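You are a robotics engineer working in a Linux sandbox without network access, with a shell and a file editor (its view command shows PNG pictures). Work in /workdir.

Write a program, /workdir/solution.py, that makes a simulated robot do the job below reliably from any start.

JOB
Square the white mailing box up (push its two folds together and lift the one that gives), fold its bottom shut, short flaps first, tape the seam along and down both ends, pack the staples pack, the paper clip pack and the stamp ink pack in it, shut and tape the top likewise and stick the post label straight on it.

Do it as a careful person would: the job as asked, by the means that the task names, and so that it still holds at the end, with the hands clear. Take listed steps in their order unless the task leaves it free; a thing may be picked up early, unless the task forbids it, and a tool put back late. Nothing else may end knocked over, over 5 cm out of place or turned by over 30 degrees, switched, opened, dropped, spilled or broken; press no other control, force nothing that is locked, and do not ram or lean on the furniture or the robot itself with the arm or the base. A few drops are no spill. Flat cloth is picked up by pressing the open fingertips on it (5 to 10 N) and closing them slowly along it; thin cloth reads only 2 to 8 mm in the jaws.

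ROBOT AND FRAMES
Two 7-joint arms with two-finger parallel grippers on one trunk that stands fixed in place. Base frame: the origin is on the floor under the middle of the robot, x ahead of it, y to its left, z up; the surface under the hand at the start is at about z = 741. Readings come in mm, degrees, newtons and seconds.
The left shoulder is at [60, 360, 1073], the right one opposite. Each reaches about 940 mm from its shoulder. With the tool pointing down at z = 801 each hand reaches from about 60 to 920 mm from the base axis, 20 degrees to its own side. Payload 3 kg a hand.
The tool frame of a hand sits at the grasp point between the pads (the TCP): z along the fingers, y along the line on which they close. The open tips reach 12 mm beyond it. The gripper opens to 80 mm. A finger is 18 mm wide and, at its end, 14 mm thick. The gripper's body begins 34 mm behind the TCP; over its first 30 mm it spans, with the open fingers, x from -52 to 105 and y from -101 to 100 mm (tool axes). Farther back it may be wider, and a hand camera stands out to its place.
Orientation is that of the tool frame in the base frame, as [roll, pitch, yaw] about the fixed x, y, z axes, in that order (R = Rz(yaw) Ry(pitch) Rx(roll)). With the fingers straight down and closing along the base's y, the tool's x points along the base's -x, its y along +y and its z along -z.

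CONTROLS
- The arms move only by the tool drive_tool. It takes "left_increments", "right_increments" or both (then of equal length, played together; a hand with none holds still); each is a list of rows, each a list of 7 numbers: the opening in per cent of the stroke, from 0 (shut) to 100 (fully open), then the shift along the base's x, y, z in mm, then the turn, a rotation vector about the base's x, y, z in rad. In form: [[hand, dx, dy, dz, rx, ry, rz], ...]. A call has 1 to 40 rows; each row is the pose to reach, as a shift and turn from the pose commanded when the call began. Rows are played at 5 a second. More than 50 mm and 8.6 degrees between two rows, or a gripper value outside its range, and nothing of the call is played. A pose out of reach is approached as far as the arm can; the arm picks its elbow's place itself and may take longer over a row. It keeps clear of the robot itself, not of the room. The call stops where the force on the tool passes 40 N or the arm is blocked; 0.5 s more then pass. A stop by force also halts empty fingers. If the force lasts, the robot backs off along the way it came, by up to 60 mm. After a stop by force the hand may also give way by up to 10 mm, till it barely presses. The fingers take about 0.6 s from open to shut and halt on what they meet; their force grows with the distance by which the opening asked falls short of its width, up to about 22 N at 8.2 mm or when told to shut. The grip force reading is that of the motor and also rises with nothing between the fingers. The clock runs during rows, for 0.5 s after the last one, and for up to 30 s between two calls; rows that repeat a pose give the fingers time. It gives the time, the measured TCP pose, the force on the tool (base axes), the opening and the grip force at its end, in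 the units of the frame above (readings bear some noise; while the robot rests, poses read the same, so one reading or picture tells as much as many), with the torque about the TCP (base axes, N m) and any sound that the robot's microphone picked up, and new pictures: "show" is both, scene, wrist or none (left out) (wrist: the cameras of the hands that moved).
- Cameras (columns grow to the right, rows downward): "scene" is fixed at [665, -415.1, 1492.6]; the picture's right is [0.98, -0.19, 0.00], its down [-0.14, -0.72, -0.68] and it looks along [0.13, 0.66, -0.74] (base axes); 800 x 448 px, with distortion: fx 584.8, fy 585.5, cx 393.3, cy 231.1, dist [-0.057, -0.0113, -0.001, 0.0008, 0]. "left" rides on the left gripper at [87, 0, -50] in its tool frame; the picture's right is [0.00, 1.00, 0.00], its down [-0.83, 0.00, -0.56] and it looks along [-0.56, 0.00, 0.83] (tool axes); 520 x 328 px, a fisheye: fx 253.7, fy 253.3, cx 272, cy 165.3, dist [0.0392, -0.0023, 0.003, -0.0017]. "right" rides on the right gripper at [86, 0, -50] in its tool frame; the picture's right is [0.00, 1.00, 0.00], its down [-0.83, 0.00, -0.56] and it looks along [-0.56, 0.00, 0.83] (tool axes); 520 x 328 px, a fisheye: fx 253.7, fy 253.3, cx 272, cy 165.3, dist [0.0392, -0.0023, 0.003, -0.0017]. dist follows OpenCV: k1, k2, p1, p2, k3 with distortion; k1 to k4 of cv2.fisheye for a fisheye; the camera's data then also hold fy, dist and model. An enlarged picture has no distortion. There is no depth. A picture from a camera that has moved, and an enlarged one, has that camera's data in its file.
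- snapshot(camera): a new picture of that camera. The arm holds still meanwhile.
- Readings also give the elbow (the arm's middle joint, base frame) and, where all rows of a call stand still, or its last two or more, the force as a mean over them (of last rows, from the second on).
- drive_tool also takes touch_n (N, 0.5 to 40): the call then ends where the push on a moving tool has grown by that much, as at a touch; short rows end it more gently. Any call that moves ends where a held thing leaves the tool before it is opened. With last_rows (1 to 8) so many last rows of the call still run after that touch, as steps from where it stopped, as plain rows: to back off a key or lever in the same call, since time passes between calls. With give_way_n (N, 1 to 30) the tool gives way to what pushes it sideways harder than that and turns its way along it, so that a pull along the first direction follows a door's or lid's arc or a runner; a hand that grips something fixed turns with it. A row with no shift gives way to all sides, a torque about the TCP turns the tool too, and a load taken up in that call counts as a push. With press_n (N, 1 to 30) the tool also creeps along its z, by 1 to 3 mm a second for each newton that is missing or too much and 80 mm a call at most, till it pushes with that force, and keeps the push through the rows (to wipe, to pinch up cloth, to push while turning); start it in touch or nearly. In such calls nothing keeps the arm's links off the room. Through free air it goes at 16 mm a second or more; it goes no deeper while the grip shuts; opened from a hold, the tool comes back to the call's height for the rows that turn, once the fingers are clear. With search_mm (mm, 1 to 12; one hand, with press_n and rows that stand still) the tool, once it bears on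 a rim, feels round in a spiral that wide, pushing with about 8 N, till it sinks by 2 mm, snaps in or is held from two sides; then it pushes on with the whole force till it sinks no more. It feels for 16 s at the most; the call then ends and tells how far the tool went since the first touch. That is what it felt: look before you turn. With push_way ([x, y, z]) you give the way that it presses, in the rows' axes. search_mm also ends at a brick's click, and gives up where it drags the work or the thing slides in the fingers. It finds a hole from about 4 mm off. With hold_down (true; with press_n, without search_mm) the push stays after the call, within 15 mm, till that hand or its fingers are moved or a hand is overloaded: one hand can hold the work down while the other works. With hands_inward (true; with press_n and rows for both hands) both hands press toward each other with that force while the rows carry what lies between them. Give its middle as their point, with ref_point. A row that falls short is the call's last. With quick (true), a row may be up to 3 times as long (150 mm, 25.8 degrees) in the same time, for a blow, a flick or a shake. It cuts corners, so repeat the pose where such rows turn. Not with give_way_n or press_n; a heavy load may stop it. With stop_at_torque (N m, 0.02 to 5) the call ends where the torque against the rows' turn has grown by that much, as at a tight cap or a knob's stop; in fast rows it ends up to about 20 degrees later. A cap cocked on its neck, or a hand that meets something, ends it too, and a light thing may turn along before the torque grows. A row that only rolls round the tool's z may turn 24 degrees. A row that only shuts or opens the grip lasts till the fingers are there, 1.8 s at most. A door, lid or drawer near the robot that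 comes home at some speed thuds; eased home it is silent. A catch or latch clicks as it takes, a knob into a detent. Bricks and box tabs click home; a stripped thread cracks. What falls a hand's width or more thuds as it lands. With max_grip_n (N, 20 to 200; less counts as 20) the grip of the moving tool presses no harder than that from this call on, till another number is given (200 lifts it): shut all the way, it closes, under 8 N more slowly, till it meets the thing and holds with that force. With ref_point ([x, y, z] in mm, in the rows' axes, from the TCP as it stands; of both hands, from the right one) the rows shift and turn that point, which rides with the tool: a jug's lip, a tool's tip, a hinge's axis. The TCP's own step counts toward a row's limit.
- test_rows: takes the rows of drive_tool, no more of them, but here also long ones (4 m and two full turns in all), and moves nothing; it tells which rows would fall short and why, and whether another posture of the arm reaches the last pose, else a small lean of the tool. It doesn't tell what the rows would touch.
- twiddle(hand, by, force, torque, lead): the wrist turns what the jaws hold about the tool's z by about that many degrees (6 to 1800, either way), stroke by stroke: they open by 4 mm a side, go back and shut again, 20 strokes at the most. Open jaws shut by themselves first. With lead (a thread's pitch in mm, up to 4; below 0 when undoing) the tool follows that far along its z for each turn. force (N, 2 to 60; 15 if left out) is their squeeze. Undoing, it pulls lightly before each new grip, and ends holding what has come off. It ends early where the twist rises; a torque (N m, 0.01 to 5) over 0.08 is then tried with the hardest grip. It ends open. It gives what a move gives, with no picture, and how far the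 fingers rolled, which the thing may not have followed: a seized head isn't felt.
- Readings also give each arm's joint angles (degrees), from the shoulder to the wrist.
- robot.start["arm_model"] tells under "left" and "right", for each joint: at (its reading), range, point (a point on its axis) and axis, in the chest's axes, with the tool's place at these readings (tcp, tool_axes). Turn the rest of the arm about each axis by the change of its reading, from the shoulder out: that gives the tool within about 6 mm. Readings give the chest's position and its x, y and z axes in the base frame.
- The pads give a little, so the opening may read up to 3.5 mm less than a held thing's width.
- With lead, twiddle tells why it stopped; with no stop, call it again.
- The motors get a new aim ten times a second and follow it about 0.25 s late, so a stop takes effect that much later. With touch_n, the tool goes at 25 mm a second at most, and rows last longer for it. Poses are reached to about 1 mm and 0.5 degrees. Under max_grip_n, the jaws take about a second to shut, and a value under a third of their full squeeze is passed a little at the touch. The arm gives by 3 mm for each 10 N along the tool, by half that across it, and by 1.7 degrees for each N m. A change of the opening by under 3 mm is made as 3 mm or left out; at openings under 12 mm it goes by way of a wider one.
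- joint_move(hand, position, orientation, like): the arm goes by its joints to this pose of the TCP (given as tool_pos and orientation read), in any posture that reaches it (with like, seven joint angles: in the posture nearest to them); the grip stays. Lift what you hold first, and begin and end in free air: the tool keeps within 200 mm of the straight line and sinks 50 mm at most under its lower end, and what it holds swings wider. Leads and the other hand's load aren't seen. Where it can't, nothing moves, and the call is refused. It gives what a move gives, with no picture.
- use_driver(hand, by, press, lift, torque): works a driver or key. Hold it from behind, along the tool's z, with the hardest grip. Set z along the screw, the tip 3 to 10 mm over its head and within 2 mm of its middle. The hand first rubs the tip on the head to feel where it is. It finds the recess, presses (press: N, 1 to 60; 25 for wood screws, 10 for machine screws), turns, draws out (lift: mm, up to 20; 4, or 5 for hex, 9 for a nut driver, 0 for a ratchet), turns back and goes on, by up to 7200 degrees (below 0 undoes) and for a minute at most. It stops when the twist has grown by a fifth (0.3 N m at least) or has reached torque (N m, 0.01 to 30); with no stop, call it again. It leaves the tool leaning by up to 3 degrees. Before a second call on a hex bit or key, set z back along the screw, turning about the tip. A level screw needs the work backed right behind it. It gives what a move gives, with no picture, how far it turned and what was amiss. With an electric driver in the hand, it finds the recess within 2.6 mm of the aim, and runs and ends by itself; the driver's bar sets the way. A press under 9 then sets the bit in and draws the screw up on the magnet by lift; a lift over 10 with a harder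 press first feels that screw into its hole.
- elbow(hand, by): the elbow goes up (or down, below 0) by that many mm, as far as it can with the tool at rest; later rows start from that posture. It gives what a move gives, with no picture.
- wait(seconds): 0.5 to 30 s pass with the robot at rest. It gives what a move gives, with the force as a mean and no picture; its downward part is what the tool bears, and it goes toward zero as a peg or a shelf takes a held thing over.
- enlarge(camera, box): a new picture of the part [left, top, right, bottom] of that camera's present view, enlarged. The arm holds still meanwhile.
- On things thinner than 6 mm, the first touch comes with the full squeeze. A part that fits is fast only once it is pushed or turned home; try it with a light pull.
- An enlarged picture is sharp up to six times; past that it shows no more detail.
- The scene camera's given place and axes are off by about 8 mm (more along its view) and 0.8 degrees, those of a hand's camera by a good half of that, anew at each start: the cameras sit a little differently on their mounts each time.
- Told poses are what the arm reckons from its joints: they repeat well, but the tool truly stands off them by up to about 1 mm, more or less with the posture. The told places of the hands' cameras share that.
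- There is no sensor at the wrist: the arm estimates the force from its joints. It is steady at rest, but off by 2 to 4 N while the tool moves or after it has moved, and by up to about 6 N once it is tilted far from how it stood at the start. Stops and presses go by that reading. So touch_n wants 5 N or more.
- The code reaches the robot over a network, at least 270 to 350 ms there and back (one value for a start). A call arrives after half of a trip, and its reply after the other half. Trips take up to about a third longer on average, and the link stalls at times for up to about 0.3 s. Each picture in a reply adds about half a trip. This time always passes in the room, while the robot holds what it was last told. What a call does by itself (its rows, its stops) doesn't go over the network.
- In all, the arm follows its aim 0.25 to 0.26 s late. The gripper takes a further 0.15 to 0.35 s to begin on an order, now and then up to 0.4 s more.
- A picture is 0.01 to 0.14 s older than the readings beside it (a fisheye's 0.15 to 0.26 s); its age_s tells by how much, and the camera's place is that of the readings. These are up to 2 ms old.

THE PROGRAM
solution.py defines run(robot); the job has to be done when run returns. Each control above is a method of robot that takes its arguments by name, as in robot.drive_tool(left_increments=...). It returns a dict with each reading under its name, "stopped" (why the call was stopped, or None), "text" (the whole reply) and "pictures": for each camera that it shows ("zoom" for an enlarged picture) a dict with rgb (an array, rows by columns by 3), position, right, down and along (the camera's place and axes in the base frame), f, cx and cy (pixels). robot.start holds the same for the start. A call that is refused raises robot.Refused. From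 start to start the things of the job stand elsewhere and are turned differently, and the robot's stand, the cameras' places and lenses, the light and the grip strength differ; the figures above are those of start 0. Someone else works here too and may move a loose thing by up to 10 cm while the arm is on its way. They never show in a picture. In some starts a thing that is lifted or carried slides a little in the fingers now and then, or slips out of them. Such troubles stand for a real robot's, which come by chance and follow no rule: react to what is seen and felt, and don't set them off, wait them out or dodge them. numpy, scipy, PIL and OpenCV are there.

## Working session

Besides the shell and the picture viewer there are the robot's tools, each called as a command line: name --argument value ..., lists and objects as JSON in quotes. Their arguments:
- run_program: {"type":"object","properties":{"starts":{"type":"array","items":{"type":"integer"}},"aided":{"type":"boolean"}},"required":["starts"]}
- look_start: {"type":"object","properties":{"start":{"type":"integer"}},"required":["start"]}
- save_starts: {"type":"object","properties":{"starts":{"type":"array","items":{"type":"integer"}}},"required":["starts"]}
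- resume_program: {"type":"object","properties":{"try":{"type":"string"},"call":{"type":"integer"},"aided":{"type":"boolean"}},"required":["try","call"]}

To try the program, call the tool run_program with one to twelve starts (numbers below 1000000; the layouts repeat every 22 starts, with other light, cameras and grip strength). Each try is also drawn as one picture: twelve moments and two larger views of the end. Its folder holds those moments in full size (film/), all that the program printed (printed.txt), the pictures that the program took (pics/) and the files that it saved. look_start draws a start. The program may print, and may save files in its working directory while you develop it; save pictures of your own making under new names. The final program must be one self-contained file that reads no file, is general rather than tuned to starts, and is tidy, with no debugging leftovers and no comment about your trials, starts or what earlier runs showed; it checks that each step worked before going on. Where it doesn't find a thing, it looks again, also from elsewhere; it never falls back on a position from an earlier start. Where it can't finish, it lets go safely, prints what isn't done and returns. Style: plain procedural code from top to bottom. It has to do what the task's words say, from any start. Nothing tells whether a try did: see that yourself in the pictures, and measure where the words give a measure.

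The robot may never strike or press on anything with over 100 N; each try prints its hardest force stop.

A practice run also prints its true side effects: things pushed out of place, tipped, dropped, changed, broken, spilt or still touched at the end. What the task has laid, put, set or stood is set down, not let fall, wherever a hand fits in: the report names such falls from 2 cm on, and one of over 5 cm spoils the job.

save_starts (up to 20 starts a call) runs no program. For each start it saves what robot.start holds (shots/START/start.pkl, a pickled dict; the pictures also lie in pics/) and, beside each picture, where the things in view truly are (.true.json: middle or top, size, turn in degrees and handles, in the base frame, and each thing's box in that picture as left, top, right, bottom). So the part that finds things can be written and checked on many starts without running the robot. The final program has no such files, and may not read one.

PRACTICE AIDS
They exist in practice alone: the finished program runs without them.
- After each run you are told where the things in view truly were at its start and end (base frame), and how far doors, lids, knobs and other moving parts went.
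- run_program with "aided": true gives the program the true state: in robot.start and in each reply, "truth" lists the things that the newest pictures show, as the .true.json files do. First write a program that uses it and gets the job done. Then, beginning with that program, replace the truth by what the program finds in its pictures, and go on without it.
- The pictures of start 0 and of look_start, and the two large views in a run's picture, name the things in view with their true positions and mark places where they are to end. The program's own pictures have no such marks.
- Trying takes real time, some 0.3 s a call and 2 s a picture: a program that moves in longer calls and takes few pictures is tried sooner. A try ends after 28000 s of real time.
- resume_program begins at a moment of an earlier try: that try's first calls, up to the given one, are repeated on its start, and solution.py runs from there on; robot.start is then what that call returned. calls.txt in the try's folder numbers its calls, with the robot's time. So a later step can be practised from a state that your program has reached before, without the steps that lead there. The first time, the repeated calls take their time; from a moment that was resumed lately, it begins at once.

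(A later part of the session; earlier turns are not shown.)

```bash
cd /workdir && cat dry.py && cat b.py && wc p/*
```

```text
import os; os.environ['OMP_NUM_THREADS']='1'; os.environ['OPENBLAS_NUM_THREADS']='1'
import warnings; warnings.simplefilter("ignore")
import sys,io,contextlib,json,glob
exec(compile(open('/workdir/solution.py').read(),'/workdir/solution.py','exec'))
_o=open('/workdir/off.py').read(); exec(_o[_o.index('def truths'):_o.index("exec(open('/workdir/src/kin")])
from multiprocessing import Pool
class Fake:
    class Refused(Exception): pass
    def __init__(s,i):
        s.start=start(i); T=truths(i); s.worst={}; s.i=i; s.tilt=0
        for k in ("red tape gun","post label","order board"):
            if k not in T:
                t=dict(truths(9)[k]); M=TB[i]@inv(TB[9]); T[k]=dict(t,centre=at(M,t["centre"]),yaw=t["yaw"]+heading(M[:3,0]))
                if k=="order board": T[k]["centre"]=np.mean([T[n]["centre"] for n in PACKS],0)
                T[k]["foot_top_z"]=[999,999]
        s.start["truth"]=list(T.values()); s.r={k:v for k,v in s.start.items() if k not in("truth",)}; s.r["text"]="snap rip"
    def set(s,h,q):
        T=chain(h,q)[0][0]; s.r[h+"_gripper_width"]=S["grip"][h]+4 if S["grip"][h] else 22; s.r.update({h+"_joint angles":q,h+"_tool_pos":T[:3,3],h+"_orientation":Rotation.from_matrix(T[:3,:3]).as_euler("xyz",degrees=True)})
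    def joint_move(s,hand,like,**k): 
        s.set(hand,np.array(like)); s.r["stopped"]=None
        if holds(hand,"tape gun"): s.tilt=max(s.tilt,round(np.degrees(np.arccos(measured(hand)[2,0]))))
        return dict(s.r)
    def drive_tool(s,**k):
        s.r["text"]=s.r["heard"]="snap rip"; s.r["stopped"]=None
        hs=[h for h in HANDS if h+"_increments" in k]
        for j in range(len(k[hs[0]+"_increments"])):
            for h in hs:
                row=k[h+"_increments"][j]; A=S["aim"][h]; T=frame(A[:3,3]+row[1:4],Rotation.from_rotvec(row[4:]).as_matrix()@A[:3,:3])
                if "touch_n" in k and T[2,3]<D["zt"]+11.5: s.r["stopped"]="touch"; return dict(s.r)
                q,m=solve(h,T,s.r[h+"_joint angles"],3); s.set(h,q[0])
                if m[0]>3: s.r["text"]="out of reach"
            if j%3==0:
                (P,r),(P2,r2)=[balls(h,s.r[h+"_joint angles"]) for h in HANDS]
                M=cdist(P[0],P2[0])-r2-r[:,None]; W=[(M.min(),"arms%d,%d"%np.unravel_index(M.argmin(),M.shape))]+[((distance(p[0],b)-rr).min(),n[:7]) for p,rr in((P,r),(P2,r2)) for n,b in S["solids"].items() if n in("room","leaflet") or (n in("tape gun","label feeder","staples pack","stamp ink pack") and D["step"] not in (8,12,13,14,18,19))]
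                for d,n in W:
                    if d<(12 if D["step"] in (8,18) else -4.5)*(n[:4]=="arms"):
                        fs=[f for f in traceback.extract_stack() if f.filename.endswith("solution.py") and f.name not in("call","move","go","run","grip")]
                        key="%d %s"%(D["step"],n); v=(round(d),"%d%s"%(fs[0].lineno,"".join("/"+f.name[:6] for f in fs[1:]))); s.worst[key]=min(s.worst.get(key,v),v)
        return dict(s.r)
    def wait(s,**k): return dict(s.r)
    def snapshot(s,**k): return dict(s.r)
TB=pickle.load(open('/workdir/tables.pkl','rb')); TB[12]=pickle.load(open('/workdir/tables2.pkl','rb'))[12]
def pictures(c): return [0]
def find_table(p,h):
    F=TB[S["robot"].robot.i].copy(); F[2,3]=D["zt"]; put("table",F); put("room",F); return True
def locate(name,*a,**k):
    if name not in S["at"]:
        D["moved"]=0; put(name,true_pose(name) if name!="leaflet" else S["at"]["table"]@frame((LF[S["robot"].robot.i],-600,0)))
    return True
LF=pickle.load(open('/workdir/leaf.pkl','rb'))
def still_there(*a): return True
def calibrate(*a): return True
def coloured(*a): return 1.
def contrast(*a): return 1.
def seen_hold(h,c): return S["held"][h][1]
def dev_fail(): print("Stopped",sys.exc_info()[1])
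_grip=grip
def grip(h,mm):
    _grip(h,mm); return mm+4 if mm else 22
def f(i):
    os.chdir('/tmp'); S.clear(); D.clear(); D.update(dry=1,calls=0,T={},n=0,t0=time.time()); o=io.StringIO(); R=Fake(i); t=time.time()
    with contextlib.redirect_stdout(o):
        try: run(R)
        except Exception: print("Stopped crash",traceback.format_exc()[-700:].replace("\n"," "))
    o=o.getvalue(); open('/tmp/dry%d.txt'%i,'w').write(o); L=o.split("\n")
    rooms=[int(l.split()[-1]) for l in L if l.startswith("travel")]+[99]
    return "%2d step %d tilt %d room %d %s %s"%(i,D["step"],R.tilt,min(rooms),R.worst,[l for l in L if l.startswith("Stopped")])
if __name__=="__main__":
    for s in Pool(2).imap(f,[int(a) for a in sys.argv[1:]] or range(22)): print(s,flush=True)
# usage: b.py [final|see] [last=N] [run_start step]
import sys,glob,re,pickle,base64,zlib,py_compile,os
open('/workdir/solution.py','w').write('def run(robot): print("BUILD FAILED")\n'); a=sys.argv[1:]; mode=a.pop(0); last=99
if a and a[0].startswith('last='): last=int(a.pop(0)[5:])
s="".join(open(f).read() for f in sorted(glob.glob('/workdir/p/[0-9]*.py')))
if mode=='final': s="".join(l for l in s.splitlines(True) if not l.rstrip().endswith('# DEV'))
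else:
    res=None
    if a:
        k=a[0].split('_'); d=glob.glob('/workdir/runs/%03d_start%s'%(int(k[0]),k[1] if k[1:] else '*'))[0]; raw=open(d+'/state%s.pkl'%a[1],'rb').read(); res=base64.b64encode(zlib.compress(raw))
        print("resume",os.path.basename(d),"call",pickle.loads(raw)[1]["calls"])
    dev=open('/workdir/p/dev.py').read()+"RESUME=%r\nLAST=%d\n"%(res,last)
    k=s.index("STEPS = ["); s=s[:k]+dev+"\n\n"+s[k:]
open('/workdir/solution.py','w').write(s); py_compile.compile('/workdir/solution.py',doraise=True)
  217   995  7501 p/1base.py
  192  1452 10129 p/2kin.py
  183  2002 10860 p/3ways.py
   89   613  4235 p/4shape.py
  208  1549 11129 p/5look.py
  223  1614 11176 p/6find.py
  733  4336 34086 p/7job.py
  119  1140  8080 p/dev.py
   34   218  1768 p/devtruth.py
 1998 13919 98964 total
```

```bash
cd /workdir && sed -i 's/^def pictures(c): return \[0\]/def pictures(c): return [0] if D.get("step")==20 else []/' dry.py && cat p/1base.py p/7job.py
```

```text
from contextlib import suppress
from itertools import product

import numpy as np
import cv2
from scipy.spatial.transform import Rotation
from scipy.spatial.distance import cdist

HANDS = ("left", "right")
SIDE = {"left": 1, "right": -1}
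X, Y, Z = np.eye(3)
TABLE_HEIGHT = 741                                # about; it is felt before the work begins
TIP = (9, 0, 12)                                  # the fingertips' edge on the camera's side
HALF_L, HALF_W, HALF_H, FLAP = 110, 75.5, 50.5, 75    # the box: inside length and width, long flaps' hinges, flaps
LABEL_SIDE = 42                                   # from the seam to the label's middle
STANDING, UPRIGHT = 176.5, 102.5                  # the height of the rim: the box on its open flaps, on its shut bottom
PACKS = {"staples pack": (75, 45, 35), "paper clip pack": (48, 65, 30), "stamp ink pack": (70, 36, 36)}
STOWAGE = {                                       # in the box: the gripped end's place and foot, from it to the jaws, the hand's lean
    "staples pack": (16, 3, -9.5, 20), "paper clip pack": (21.5, 3, 11, 26), "stamp ink pack": (25, 38, -17, 20)}
COLOURS = {                                       # against white card, in logs: brightness, red to green, green to blue
    "card": ((-1.1, 1), (-.06, .05), (-.08, .08)), "paper": ((-.45, 1), (-.07, .05), (-.1, .08)),
    "dark": ((-4, -.65), (-.15, .05), (-.22, .05)), "wood": ((-1, .3), (0, .25), (.09, .32)),
    "board": ((-1.3, .2), (.095, .25), (.1, .35)), "tape": ((-2, .3), (.18, .5), (.2, 1.1)),
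    "red": ((-3, .3), (.4, 3), (-.3, .28)), "yellow": ((-2, .3), (-.05, .26), (.45, 3)), "blue": ((-3, .3), (-3, -.1), (-3, -.2))}
ENOUGH = 0.42                                     # the share of its edges by which a thing is known
S = {}                                            # all that is known of the robot and the room


class Trouble(Exception):
    """A step that cannot be done."""


def check(good, complaint):
    if not good:
        raise Trouble(complaint)


def sin(deg):
    return np.sin(np.radians(deg))


def cos(deg):
    return np.cos(np.radians(deg))


def heading(v):
    return np.degrees(np.arctan2(v[1], v[0]))


def unit(v):
    v = np.asarray(v, float)
    return v / np.linalg.norm(v)


def rot(axis, deg):
    return Rotation.from_rotvec(unit(axis) * np.radians(deg)).as_matrix()


def rotvec(R):
    return Rotation.from_matrix(R).as_rotvec()


def frame(p=(0, 0, 0), R=np.eye(3)):
    T = np.eye(4)
    T[:3, :3], T[:3, 3] = R, p
    return T


def inv(T):
    return frame(-T[:3, :3].T @ T[:3, 3], T[:3, :3].T)


def at(T, p):
    return np.asarray(p, float) @ T[:3, :3].T + T[:3, 3]


def at_each(frames, points):
    return np.asarray(points, float) @ frames[:, :3, :3].transpose(0, 2, 1) + frames[:, None, :3, 3]


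def tool(p, z, x):
    """A tool pose: fingers along z, the camera's side as near to x as can be."""
    z = unit(z)
    y = unit(np.cross(z, x))
    return frame(p, np.column_stack([np.cross(y, z), y, z]))


def shifted(T, d):
    return frame(T[:3, 3] + d, T[:3, :3])


def turned(T, axis, deg, about):
    R = rot(axis, deg)
    return frame(about + R @ (T[:3, 3] - about), R @ T[:3, :3])


def level(F):
    return frame(F[:3, 3], rot(Z, heading(F[:3, 0])))


def facing(F, turn=0):
    """The frame turned by that much about the vertical, and by half a turn more if x would point at the robot."""
    F = F @ frame(R=rot(Z, turn))
    return F @ frame(R=rot(Z, 180 * (F[:2, 0] @ F[:2, 3] < 0)))


def measured(hand):
    r = S["last"]
    return frame(r[hand + "_tool_pos"], Rotation.from_euler("xyz", r[hand + "_orientation"], degrees=True).as_matrix())


def force(hand):
    return np.array(S["last"][hand + "_wrist_force"], float)


def width(hand):
    return S["last"][hand + "_gripper_width"]


def holds(hand, name):
    return S["held"].get(hand, [None])[0] == name


def note(reply):
    """Take note of the robot's readings, and feel whether the jaws still hold their loads."""
    S["last"].update(reply)
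    if reply["stopped"]:
        S["aim"] = {hand: measured(hand) for hand in HANDS}
    for hand, (name, hold) in list(S["held"].items()):
        if name != "label" and (width(hand) < max(S["grip"][hand] + 0.8, 15) or "left the tool" in reply["text"]):
            leave(hand)
            raise Trouble("the %s has slipped out of the jaws" % name)
    return reply


def begin(robot):
    S.update(robot=robot, last=dict(robot.start), model=robot.start.get("arm_model"), chest=robot.start["chest position"])
    S.update(at={}, solids={}, held={}, homes={}, size=dict(PACKS))
    S["aim"] = {h: measured(h) for h in HANDS}
    S["grip"] = {h: width(h) for h in HANDS}


def between(A, B, t):
    w = rotvec(B[:3, :3] @ A[:3, :3].T)
    return frame(A[:3, 3] + t * (B[:3, 3] - A[:3, 3]), Rotation.from_rotvec(t * w).as_matrix() @ A[:3, :3])


def gap(A, B):
    return np.linalg.norm(A[:3, 3] - B[:3, 3]), np.degrees(np.linalg.norm(rotvec(B[:3, :3] @ A[:3, :3].T)))


def close(A, B, mm, degrees):
    return np.all(np.less(gap(A, B), (mm, degrees)))


def pieces(ways, step, turn):
    """Cut ways that are played together into rows of at most that step and turn."""
    legs = max(len(w) for w in ways)
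    ways = [w + w[-1:] * (legs - len(w)) for w in ways]
    rows = [[] for w in ways]
    for i in range(legs - 1):
        n = max(1, int(np.ceil(np.max([np.divide(gap(w[i], w[i + 1]), (step, turn)) for w in ways]) - 1e-6)))
        for w, row in zip(ways, rows):
            row += [between(w[i], w[i + 1], (k + 1) / n) for k in range(n)]
    return rows


def move(ways, step=30.0, turn=6.0, **options):
    """Drive one or both hands through their lists of poses; gives the sounds heard meanwhile."""
    poses = dict(zip(ways, pieces([[S["aim"][hand]] + list(w) for hand, w in ways.items()], step, turn)))
    heard = ""
    for first in range(0, max(map(len, poses.values())), 40):
        rows = {}
        for hand in ways:
            A, part = S["aim"][hand], poses[hand][first:first + 40]
            rows[hand + "_increments"] = [np.r_[np.clip(S["grip"][hand] / 0.8, 0, 100), T[:3, 3] - A[:3, 3],
                                                rotvec(T[:3, :3] @ A[:3, :3].T)].tolist() for T in part]
        reply = S["robot"].drive_tool(**rows, **options)
        S["aim"].update({hand: poses[hand][first:first + 40][-1] for hand in ways})
        heard += str(note(reply).get("heard", ""))
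        if "out of reach" in reply["text"] or "would meet" in reply["text"]:
            S["aim"].update({hand: measured(hand) for hand in ways})
            raise Trouble("a hand fell short of its way")
        if reply["stopped"]:
            check("touch_n" in options, reply["stopped"])
            break
    return heard


def go(hand, *poses, **options):
    return move({hand: poses}, **options)


def part(ways, first, last=None):
    return {hand: way[first:last] or way[-1:] for hand, way in ways.items()}


def placed(F, ways):
    return {hand: [F @ T for T in way] for hand, way in ways.items()}


def grip(hand, mm):
    if abs(S["grip"][hand] - mm) > 1:
        S["grip"][hand] = mm
        go(hand, S["aim"][hand])
    return width(hand)


def wait(seconds):
    note(S["robot"].wait(seconds=seconds))


def touch_down(hand, depth):
    """Lower the hand till it touches; gives its pose there."""
    go(hand, shifted(S["aim"][hand], -depth * Z), step=2, touch_n=6)
    check(S["last"]["stopped"], "the %s hand felt nothing under it" % hand)
    return measured(hand)


def view(hand, point, azimuth, far, slope, other_idle=True):
    """Bring a hand's camera to look at a point from that far and that steeply, or less steeply or askew if the arm wants it."""
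    sight, poses = unit((-.56, 0, .83)), []
    for roll, less in product((0, -35, 35, -70, 70), (0, 6, 12)):
        R = rot(Z, azimuth) @ rot(Y, slope - less - 56) @ tool(0 * Z, -Z, -X)[:3, :3] @ rot(sight, roll)
        poses.append(frame(point - R @ (far * sight + (87, 0, -50)), R))
    room = postures(hand, [np.eye(4)], poses, solids(), 16)[1].max(1)
    room = np.minimum(room, hand_clearance([np.eye(4)], 80, poses, solids()) / 3)
    grip(hand, 80)
    travel(hand, [poses[np.argmax(np.minimum(room, 8))]], other_idle)


def nearest_first(hands, point):
    return sorted(hands, key=lambda hand: np.linalg.norm(S["aim"][hand][:2, 3] - point[:2]))


def look_at(name, hands=HANDS):
    """Find a thing with the free hands' cameras; failing that, look from elsewhere and all over the table."""
    hands = [hand for hand in hands if hand not in S["held"]]
    for swing, farther in ((0, 0), (20, 80), (-10, 0), (35, 40)):
        before, middle = S["at"][name], middle_of(name)
        for i, hand in enumerate(nearest_first(hands, middle)):
            if name == "box":
                view(hand, middle, heading(middle) + (swing - 62) * SIDE[hand], 400 + farther, 52, i == 0)
            else:
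                view(hand, middle, heading(middle - 360 * SIDE[hand] * Y) + swing * SIDE[hand], 300 + farther, 56)
        pics = pictures(hands)
        if not locate(name, pics):
            locate(name, pics + (look_over_table(0) if swing < 0 and not S["held"] else pictures(["scene"])), all_over(name))
        elif gap(before, S["at"][name])[0] < 50:
            return pics
    raise Trouble("the %s was not found as it should be" % name)


def look_for_fallen(hand, name):
    """Find a thing that has left the jaws, from three sides or more."""
    pics = []
    for swing, far in ((-20, 400), (25, 400), (0, 300), (45, 330), (-40, 330), (10, 460)):
        middle = middle_of(name)
        with suppress(Trouble):
            view(hand, middle, heading(middle - 360 * SIDE[hand] * Y) + swing * SIDE[hand], far, 60)
            pics += pictures([hand])
            match, F = search_fallen(name, pics[-3:]) if len(pics) > 1 else (0, None)
            fallen(name, pics[-3:], match, F)  # DEV
            if match > ENOUGH / 2:
                put(name, F)
            if match > ENOUGH and len(pics) > 2:
                return F
    put(name, shifted(S["at"][name], (at(S["at"]["table"], (200, -700, 30)) - middle_of(name)) / 3))
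    raise Trouble("the %s was not found again" % name)


def expect(F=None, **form):
    """See that the box has become so, at a new place if one is given; if not, it is taken to be as it was."""
    place, old = S["at"]["box"], dict(S["form"])
    reform(F, **form)
    try:
        pics = look_at("box")
    except Trouble:
        reform(place, **old)
        raise
    if F is not None:
        S["homes"]["box"] = S["at"]["box"]
    return pics


def approach(name, ways, openings, base=lambda F: F, keep_off=()):
    """Bring the hands to the beginning of their ways at a thing, and see that it is still there; gives the ways."""
    confirmed = False
    for attempt in range(4):
        before = S["at"][name]
        for i, hand in enumerate(nearest_first(ways, before[:3, 3])):
            grip(hand, openings[hand] if isinstance(openings, dict) else openings)
            travel(hand, placed(base(before), ways)[hand], i == 0, [(base(before) @ T, half) for T, half in keep_off])
        if still_there(name, list(ways)) or confirmed:
            return placed(base(S["at"][name]), ways)
        look_at(name, HANDS if name == "box" else list(ways))
        confirmed = gap(before, S["at"][name])[0] < 5
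        check(name != "box" or close(before, S["at"][name], 20, 5), "the box has been moved")
    raise Trouble("the %s does not stay in its place" % name)


def look_over_table(swing):
    """Pictures of both ends of the table and of its middle."""
    pics = []
    for hand, x, y in (("left", 250, -520), ("left", 280, -280), ("right", 250, -680), ("right", 180, -980))[not swing::1 + (not swing)]:
        point = at(S["at"]["table"], (x, y, 30))
        view(hand, point, heading(point - 360 * SIDE[hand] * Y) + swing * SIDE[hand], 350, 56)
        pics += pictures([hand])
    return pics + pictures(["scene"])


def find_all(names, pics, enough=ENOUGH):
    """Search the table for things, in these pictures and then in others; gives the names of those not found."""
    for swing in (20, -10, None):
        names = [name for name in names if not locate(name, pics, all_over(name), enough)]
        if not names or swing is None:
            return names
        pics = look_over_table(swing)


def feel_table():
    """The table's height, felt at a free spot."""
    down, table = tool(12 * Z, -Z, -X), S["at"]["table"]
    spots = [table @ frame((x, y, 0)) for x in (60, 100) for y in range(-420, -200, 30)]
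    clear = hand_clearance([down], 30, spots, solids("table", "room"))
    T = spots[np.argmax(np.minimum(clear, 45))] @ down
    grip("left", 30)
    travel("left", [shifted(T, 130 * Z), T], True)
    go("left", shifted(T, 25 * Z), step=20)
    height = touch_down("left", 50)[2, 3] - 12.3
    go("left", shifted(T, 130 * Z))
    return height


def survey():
    """Find the table and the flat box, set the cameras right on the box, then find the other things."""
    S.update(at={}, solids={}, form=dict(stance="lying", shear=2, upper=[0, 0, 0, 0], lower=0, taped=False))
    S["mount"] = {camera: np.zeros(6) for camera in (*HANDS, "scene")}
    for attempt in range(3):
        first = pictures(S["mount"])
        S["white"] = {pic["name"]: guess_white(pic) for pic in first}
        if find_table(first, TABLE_HEIGHT):
            break
        move({hand: [shifted(S["aim"][hand], (-30, 0, 50))] for hand in HANDS})
    check("table" in S["at"], "the table was not found")
    locate("leaflet", first, all_over("leaflet"))
    check(not find_all(["box"], first, 0.6 * ENOUGH), "the flat box was not found")
    middle, pics = at(S["at"]["box"], -75 * Y), []
    for hand in HANDS[::-1]:
        park(HANDS[hand == "left"])
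        for azimuth, far, slope in ((-85, 320, 68), (20, 330, 50), (-30, 270, 50)):
            view(hand, middle + 40 * SIDE[hand] * Y, heading(middle) + azimuth * SIDE[hand], far, slope)
            pics += pictures([hand])
    pics += look_over_table(0)
    check(locate("box", pics[:6], enough=0.4 * ENOUGH) and calibrate(pics, 10), "the box does not lie still")
    find_table(first + pics, S["at"]["box"][2, 3])
    find_all(["leaflet", "board"], first + pics)
    missing = find_all(["tape gun", "label feeder"], pics[6:]) or find_all(PACKS, pics[6:])
    check(not missing, "not found: " + ", ".join(missing))
    up = feel_table() - S["at"]["table"][2, 3]
    for name, F in S["at"].items():
        put(name, shifted(F, up * Z))
    calibrate(pics, 0.1)
    find_table(first + pics, S["at"]["table"][2, 3])
    put("box", shifted(S["at"]["box"], (S["at"]["table"] - S["at"]["box"])[2, 3] * Z))
    surveyed(first + pics)  # DEV
    expect(S["at"]["box"])


def best_place(ways, turns, radius, near, depths=(80, 100, 120, 140), more=(), free=None, local=()):
    """The place on the table, facing away from the robot by one of the turns, where the hands best do these ways."""
    table = S["at"]["table"]
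< truncated lines 373-596 >
...turn=3)
    longer = max(0, touch_down("right", 80)[2, 3] - way[0][2, 3])
    st("hung %.1f" % (measured("right")[2, 3] - home[2, 3] + 29), ["right"])  # DEV
    go("right", *[shifted(T, longer * cos(12 * i) * Z) for i, T in enumerate(way[:-1])], step=8)
    release("right", 45)
    put("tape gun", home)
    go("right", way[-1])


def gun_way():
    return [shifted(GUN_HOLD, 100 * Z)] + [T @ GUN_HOLD for T in raising_way()]


def find_gun():
    """Find the gun; if it has fallen, see that it lies flat where the hand can raise it."""
    for attempt in range(4 * ("tape gun" in S["homes"])):
        F = look_for_fallen("right", "tape gun")
        table = S["at"]["table"][2, 3]
        flat = frame((*F[:2, 3], table + 29), level(F)[:3, :3])
        if close(F, flat, 8, 6) and room_for("right", "tape gun", [flat @ T for T in gun_way()], 60) > 5:
            put("tape gun", flat)
            break
        check(attempt < 3, "the tape gun does not lie flat")
        if abs(F[2, 2]) < 0.5:
            tip_over("right", "tape gun", frame((*at(F, (-104, 60, 0))[:2], table), rot(Z, heading(-F[:3, 2]))), 25, 88)
        else:
            swing_gun_home()
    look_at("tape gun", ["right"])


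def fetch_gun():
    way = approach("tape gun", {"right": gun_way()}, 60)["right"]
    S["homes"].setdefault("tape gun", S["at"]["tape gun"])
    go("right", *way[:2], step=20)
    check(abs(grip("right", 0) - 22) < 3, "the jaws missed the gun's handle")
    take("right", "tape gun", GUN_HOLD)
    go("right", *way[2:], step=15, turn=4)


def put_gun_back():
    home = S["homes"]["tape gun"]
    if not holds("right", "tape gun"):
        find_gun()
        if close(home, S["at"]["tape gun"], 30, 12):
            return
        fetch_gun()
    way = [home @ T @ S["held"]["right"][1] for T in raising_way()[::-1]]
    travel("right", way)
    go("right", *way, step=12, turn=4)
    release("right", 60)
    go("right", shifted(way[-1], 100 * Z))


def run_tape(top):
    """Run the gun up the far end, along the seam and down the near end, while the left hand holds the flaps down."""
    def legs(F):
        return [[F @ T @ S["held"]["right"][1] for T in leg] for leg in taping_way(top)]

    F = facing(S["at"]["box"])
    travel("right", sum(legs(F), []), True)
    view("left", at(F, (HALF_L + 25, 0, top + 110)), heading(F[:3, 0]) - 15, 330, 32, False)
    take("right", "tape gun", seen_hold("right", "left"))
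    gun_way = block(frame(top * Z), (55, -25, 100), (190, 25, 310))
    pressing = approach("box", {"left": holding_way(top)}, 60, facing, [gun_way])["left"]
    go("left", *pressing[:2], step=15)
    go("left", pressing[2], step=6)
    F = facing(S["at"]["box"])
    travel("right", sum(legs(F), []))
    go("right", *legs(F)[0][:-1], step=15)
    heard = go("right", legs(F)[0][-1], step=3)
    gs(F)  # DEV
    roller = inv(F) @ measured("right") @ inv(S["held"]["right"][1])
    F = F @ frame(np.clip(roller[0, 3] - HALF_L - 15, -2, 4) * X)
    onto, first, second, cut, away = legs(F)
    for dab in (4, 8, 12, 16, 20):
        if "rip" not in heard:
            heard = go("right", *[shifted(onto[-1], k * dab * F[:3, 0]) for k in (1, -1, -1, 0)], step=2 * dab)
            gs(F)  # DEV
    check("rip" in heard, "the tape did not take hold")
    for T in first:
        go("right", T, step=6)
        gs(F)  # DEV
        check(width("right") < 24, "the gun's roller is caught")
    go("left", pressing[3], step=8)
    grip("left", 80)
    go("left", *pressing[4:7])
    go("left", pressing[7], step=5)
    for T in second:
        go("right", T, step=6, turn=3)
        gs(F)  # DEV
    for T in cut:
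        heard = go("right", T, turn=2)
        gs(F)  # DEV
        if "snap" in heard:
            break
    go("right", *away, step=10)
    go("left", pressing[6], pressing[5], step=10)


def tape_seam(top):
    if not holds("right", "tape gun"):
        find_gun()
        fetch_gun()
    run_tape(top)
    reform(long=90, short=90)
    carry_out("put the tape gun back", put_gun_back)
    check(not holds("right", "tape gun"), "the tape gun is still in the hand")
    del S["homes"]["tape gun"]
    pics = expect(long=90, short=90, taped=True)
    F = facing(S["at"]["box"])
    shares = [coloured(pics, at(F, list(product(range(-100, 101, 10), (-8, 8), [top + 2]))), "tape")]
    for hand, (end, azimuth) in zip(HANDS if F[1, 3] > 0 else HANDS[::-1], ((1, -115), (-1, -30))):
        tab = at(F, list(product([end * (HALF_L + 4)], (-8, 8), top - np.arange(14, 43, 4))))
        view(hand, tab[0], heading(F[:3, 0]) + azimuth * SIDE[hand], 320, 44)
        pics += pictures([hand])
        shares.append(coloured(pics[-1:], tab, "tape"))
    log("tape", np.round(shares, 2), loud=not min(shares) > .9); record("tape", "box", pics)  # DEV
    if np.any(np.less(shares, 0.6)):
        reform(taped=False)
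        raise Trouble("the tape does not lie all along the seam")


def turn_box_over():
    if S["form"]["stance"] == "standing":
        goal = facing(S["at"]["box"]) @ frame(23 * X)
        roll(78.5, 126, 114, -45, facing, goal)
        expect(goal, short=0, long=0, stance="on end", shear=180 - S["form"]["shear"], lower=90, taped=False)
    goal = S["at"]["box"] @ frame(-23 * X)
    roll(78.5, 114, 75, -60, lambda F: F @ frame(-23 * X), goal)
    expect(goal, stance="upright")


def spread_long_flaps():
    ways = approach("box", spreading_ways(UPRIGHT, 108), 70, facing)
    move(part(ways, 1, 2), step=15)
    move(part(ways, 2, 9), step=8)
    wait(7)
    move(part(ways, 9), step=10)
    expect(long=-65)
    check(max(S["form"]["upper"][::2]) < -50, "a long flap does not stay open")


def find_pack(name):
    """Find a pack; if it has fallen and stands on end, lay it down."""
    if name not in S["homes"]:
        return look_at(name, ["left"])
    for attempt in range(3):
        look_for_fallen("left", name)
        reframe(name, 90)
        thickness, breadth, height = S["size"][name]
        if height < 68:
            return
        tip_over("left", name, level(S["at"][name]), thickness / 2, height - 10)
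    raise Trouble("the %s does not lie down" % name)


def pick_pack(name):
    """Take a pack with the left hand, from the side and with the opening that leave most room."""
    find_pack(name)
    choices, rooms = [], []
    for turn, more in product(range(0, 360, 90), (0, 5, 10, 15, -8, -15)):
        reframe(name, turn)
        F, size, hold = S["at"][name], S["size"][name], pack_hold(name, more)
        if size[0] <= PACKS[name][0] and size[1] < 68:
            way = [hold @ frame(-70 * Z), hold]
            reach = min(10, posture("left", [F @ T for T in way])[1]) - abs(more) / 2
            for spare in (24, 16, 10):
                choices.append((F, size, way, min(80, size[1] + spare)))
                clear = hand_clearance(way, choices[-1][3], [F], solids(name, "table", "board"))[0]
                rooms.append(reach + spare / 4 + min(clear, 0))
    F, size, way, opening = choices[np.argmax(rooms)]
    log("hold", np.argmax(rooms), size, np.array(rooms)[::3].round())  # DEV
    S["size"][name] = size
    put(name, F)
    above, on = approach(name, {"left": way}, opening)["left"]
    S["homes"].setdefault(name, S["at"][name])
    go("left", above, on, step=15)
    check(abs(grip("left", size[1] - 5) - size[1]) < 3.8, "the jaws missed the " + name)
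    st(name, ["left"])  # DEV
    take("left", name, way[-1])
    S["first sight"] = seen_hold("left", "left")
    go("left", shifted(on, 15 * Z), shifted(above, 20 * Z), step=15)


def set_pack_down(way):
    """Lower the left hand's pack through its poses, or till it stands on something, and let go of it."""
    name, hold = S["held"]["left"]
    way = [T @ hold for T in way]
    go("left", way[0], step=15)
    go("left", *way[1:], step=5, touch_n=10)
    st("down", ["left"])  # DEV
    top = at(measured("left") @ inv(hold), S["size"][name][2] * Z)[2] - S["at"]["table"][2, 3]
    check(top < UPRIGHT - 8, "the %s met something on its way down" % name)
    release("left", min(80, S["size"][name][1] + 14))
    go("left", shifted(S["aim"]["left"], 30 * Z), step=8)
    go("left", way[0])


def seen_in_box(name):
    """Whether the left camera shows a pack's colour inside the box."""
    inside = at(S["at"]["box"], [(x, y, 60) for x in range(-104, 105, 8) for y in range(-68, 69, 8)])
    pics = pictures(["left"])
    share = coloured(pics, inside, looks(name)[0][1])
    log(name, "share %.3f" % share, loud=not share > .05); record("stowed", name, pics)  # DEV
    if share > 0.02:
        S["solids"].pop(name, None)
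    return share > 0.02


def stow(name):
    def way(hold):
        return stowing_way(name, np.clip(np.degrees(np.arcsin(hold[0, 2])) - STOWAGE[name][2], -15, 20))

    if name in S["homes"] and not holds("left", name):
        approach("box", {"left": [stowing_way(name)[0] @ pack_hold(name)]}, 80, lambda F: facing(F, 90))
        if seen_in_box(name):
            return
    if not holds("left", name):
        pick_pack(name)
    hold = S["held"]["left"][1]
    approach("box", {"left": [T @ hold for T in way(hold)]}, S["grip"]["left"], lambda F: facing(F, 90))
    sight = seen_hold("left", "left")
    hold, S["first sight"] = hold @ inv(S["first sight"]) @ sight, sight
    take("left", name, hold)
    set_pack_down([facing(S["at"]["box"], 90) @ T for T in way(hold)])
    check(seen_in_box(name), "the %s is not seen in the box" % name)


def peel_label():
    look_at("label feeder", ["right"])
    way = approach("label feeder", {"right": peeling_way()}, 80)["right"]
    go("right", *way[:2], step=15)
    go("right", *way[2:], step=4)
    for opening in (80, 54, 27):
        go("right", way[-1] @ frame((40 - opening / 2) * Y), step=4)
        grip("right", opening - 27)
    F = S["at"]["label feeder"]
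    go("right", *[shifted(S["aim"]["right"], F[:3, :3] @ (-up / 3, 0, up)) for up in (18, 48, 108)], step=8)
    pics = pictures(["right"])
    record("peeled", None, pics)  # DEV
    check(not coloured(pics, at(F, list(product(range(40, 100, 4), range(-24, 25, 8), [0]))), "dark") < 0.6, "the label is still on its feeder")
    take("right", "label", np.eye(4))


def stick_label(top):
    if not holds("right", "label"):
        park("left")
        peel_label()
    ways = approach("box", {"right": labelling_ways(top)["right"]}, 0, facing)
    go("right", *ways["right"], step=5)
    del S["held"]["right"]
    F = facing(S["at"]["box"])
    pin = placed(F, labelling_ways(top))["left"]
    grip("left", 50)
    travel("left", pin)
    go("left", *pin[1:], step=6)
    grip("right", 10)
    go("right", S["aim"]["right"] @ frame(-35 * Z), step=2)
    go("right", shifted(S["aim"]["right"], 60 * Z))
    go("left", pin[1], pin[0], step=10)
    put("label", F @ frame((0, LABEL_SIDE, top + 1)))


def smooth_label(top):
    way = approach("box", {"left": smoothing_way(top)}, 0, facing)["left"]
    go("left", *way, step=5)
    pics = look_at("box")
    check(locate("label", pics, enough=0.8 * ENOUGH), "the label is not seen on the box")
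    face = at(S["at"]["label"], list(product(range(-44, 45, 2), range(-10, 23, 2), [0])))
    check(min(contrast(pic, face) for pic in pics) > 0.22, "the label's print is not seen on the box")
    label = inv(facing(S["at"]["box"])) @ S["at"]["label"]
    log("label", label[:3, 3], heading(label[:3, 0]), loud=True)  # DEV
    check(abs(label[1, 0]) < sin(10), "the label is not straight")


def turn_for_taping(rim):
    turn_box(taping_place(rim + 1.5), rim, (0, 2))


def turn_for_packing():
    work = [("left", [T @ pack_hold(name) for T in stowing_way(name)], 70) for name in PACKS] + both(short_flap_ways(UPRIGHT, 155), 80)
    ends = [block(frame(side * HALF_L * Y), (-HALF_W, -2, 0), (HALF_W, 2, UPRIGHT + FLAP - 4)) for side in (-1, 1)]
    place = best_place(work, (-45, -35, -25, -15), 135, S["at"]["box"], local=ends)
    turn_box(place @ frame(R=rot(Z, 90)), UPRIGHT, (1, 3))
    park("right")


def back_off():
    """Draw both hands away from what they touch, the right one first."""
    for hand in HANDS[::-1]:
        here = measured(hand)
        ways = [[shifted(here, far * unit(d)) for far in (25, 50, 90)] for d in (Z, Z - 2 * here[:3, 2], Z + SIDE[hand] * Y, Z + X, Z - X)]
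        free = [sum(clearance(hand, solve(hand, T, joints(hand))[0], solids())[0] for T in way) for way in ways]
        with suppress(Trouble):
            if hand not in S["held"]:
                grip(hand, max(S["grip"][hand], 30))
            if clearance(hand, joints(hand), solids())[0] < 40:
                go(hand, *ways[np.argmax(free)], step=10)


def let_go():
    """Put down what the hands hold and bring them clear."""
    back_off()
    with suppress(Trouble):
        if holds("right", "tape gun"):
            put_gun_back()
        if "left" in S["held"]:
            name, hold = S["held"]["left"]
            way = [shifted(S["homes"][name], up * Z) for up in (100, 0)]
            travel("left", [T @ hold for T in way], True)
            set_pack_down(way)
    for hand in HANDS if "table" in S["at"] else ():
        with suppress(Trouble):
            park(hand)


STEPS = [("find the things", survey), ("slide the flat box clear", slide_flat_box), ("lift its fold", lift_fold),
         ("square it up", square_box), ("stand it bottom up", stand_box_up),
         ("fold the bottom's short flaps", fold_short_flaps, STANDING), ("turn it for taping", turn_for_taping, STANDING),
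         ("fold the bottom's long flaps", fold_long_flaps, STANDING), ("tape the bottom", tape_seam, STANDING + 1.5),
         ("turn it over", turn_box_over), ("spread the top's long flaps", spread_long_flaps),
         ("turn it for packing", turn_for_packing), *[("pack the " + name, stow, name) for name in PACKS],
         ("fold the top's short flaps", fold_short_flaps, UPRIGHT), ("turn it back for taping", turn_for_taping, UPRIGHT),
         ("fold the top's long flaps", fold_long_flaps, UPRIGHT), ("tape the top", tape_seam, UPRIGHT + 1.5),
         ("stick the label on", stick_label, UPRIGHT + 1.5), ("press the label down", smooth_label, UPRIGHT + 1.5)]


def carry_out(words, step, *arguments):
    """Do a step; where it goes wrong, back off, look at the box and try again."""
    for attempt in range(5):
        try:
            if attempt:
                back_off()
            if attempt and step is not survey:
                look_at("box")
                bring_box_back()
            step(*arguments)
            return True
        except (Trouble, S["robot"].Refused) as trouble:
            print("Could not %s: %s." % (words, trouble))
            dev_fail()  # DEV
    return False


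def run(robot):
    begin(robot)
    for i, step in enumerate(STEPS):
        if dev_skip(i, step[0]):  # DEV
            continue  # DEV
        if not carry_out(*step):
            print("Not done:", "; ".join(step[0] for step in STEPS[i:]))
            break
    if dev_end():  # DEV
        return  # DEV
    let_go()
```

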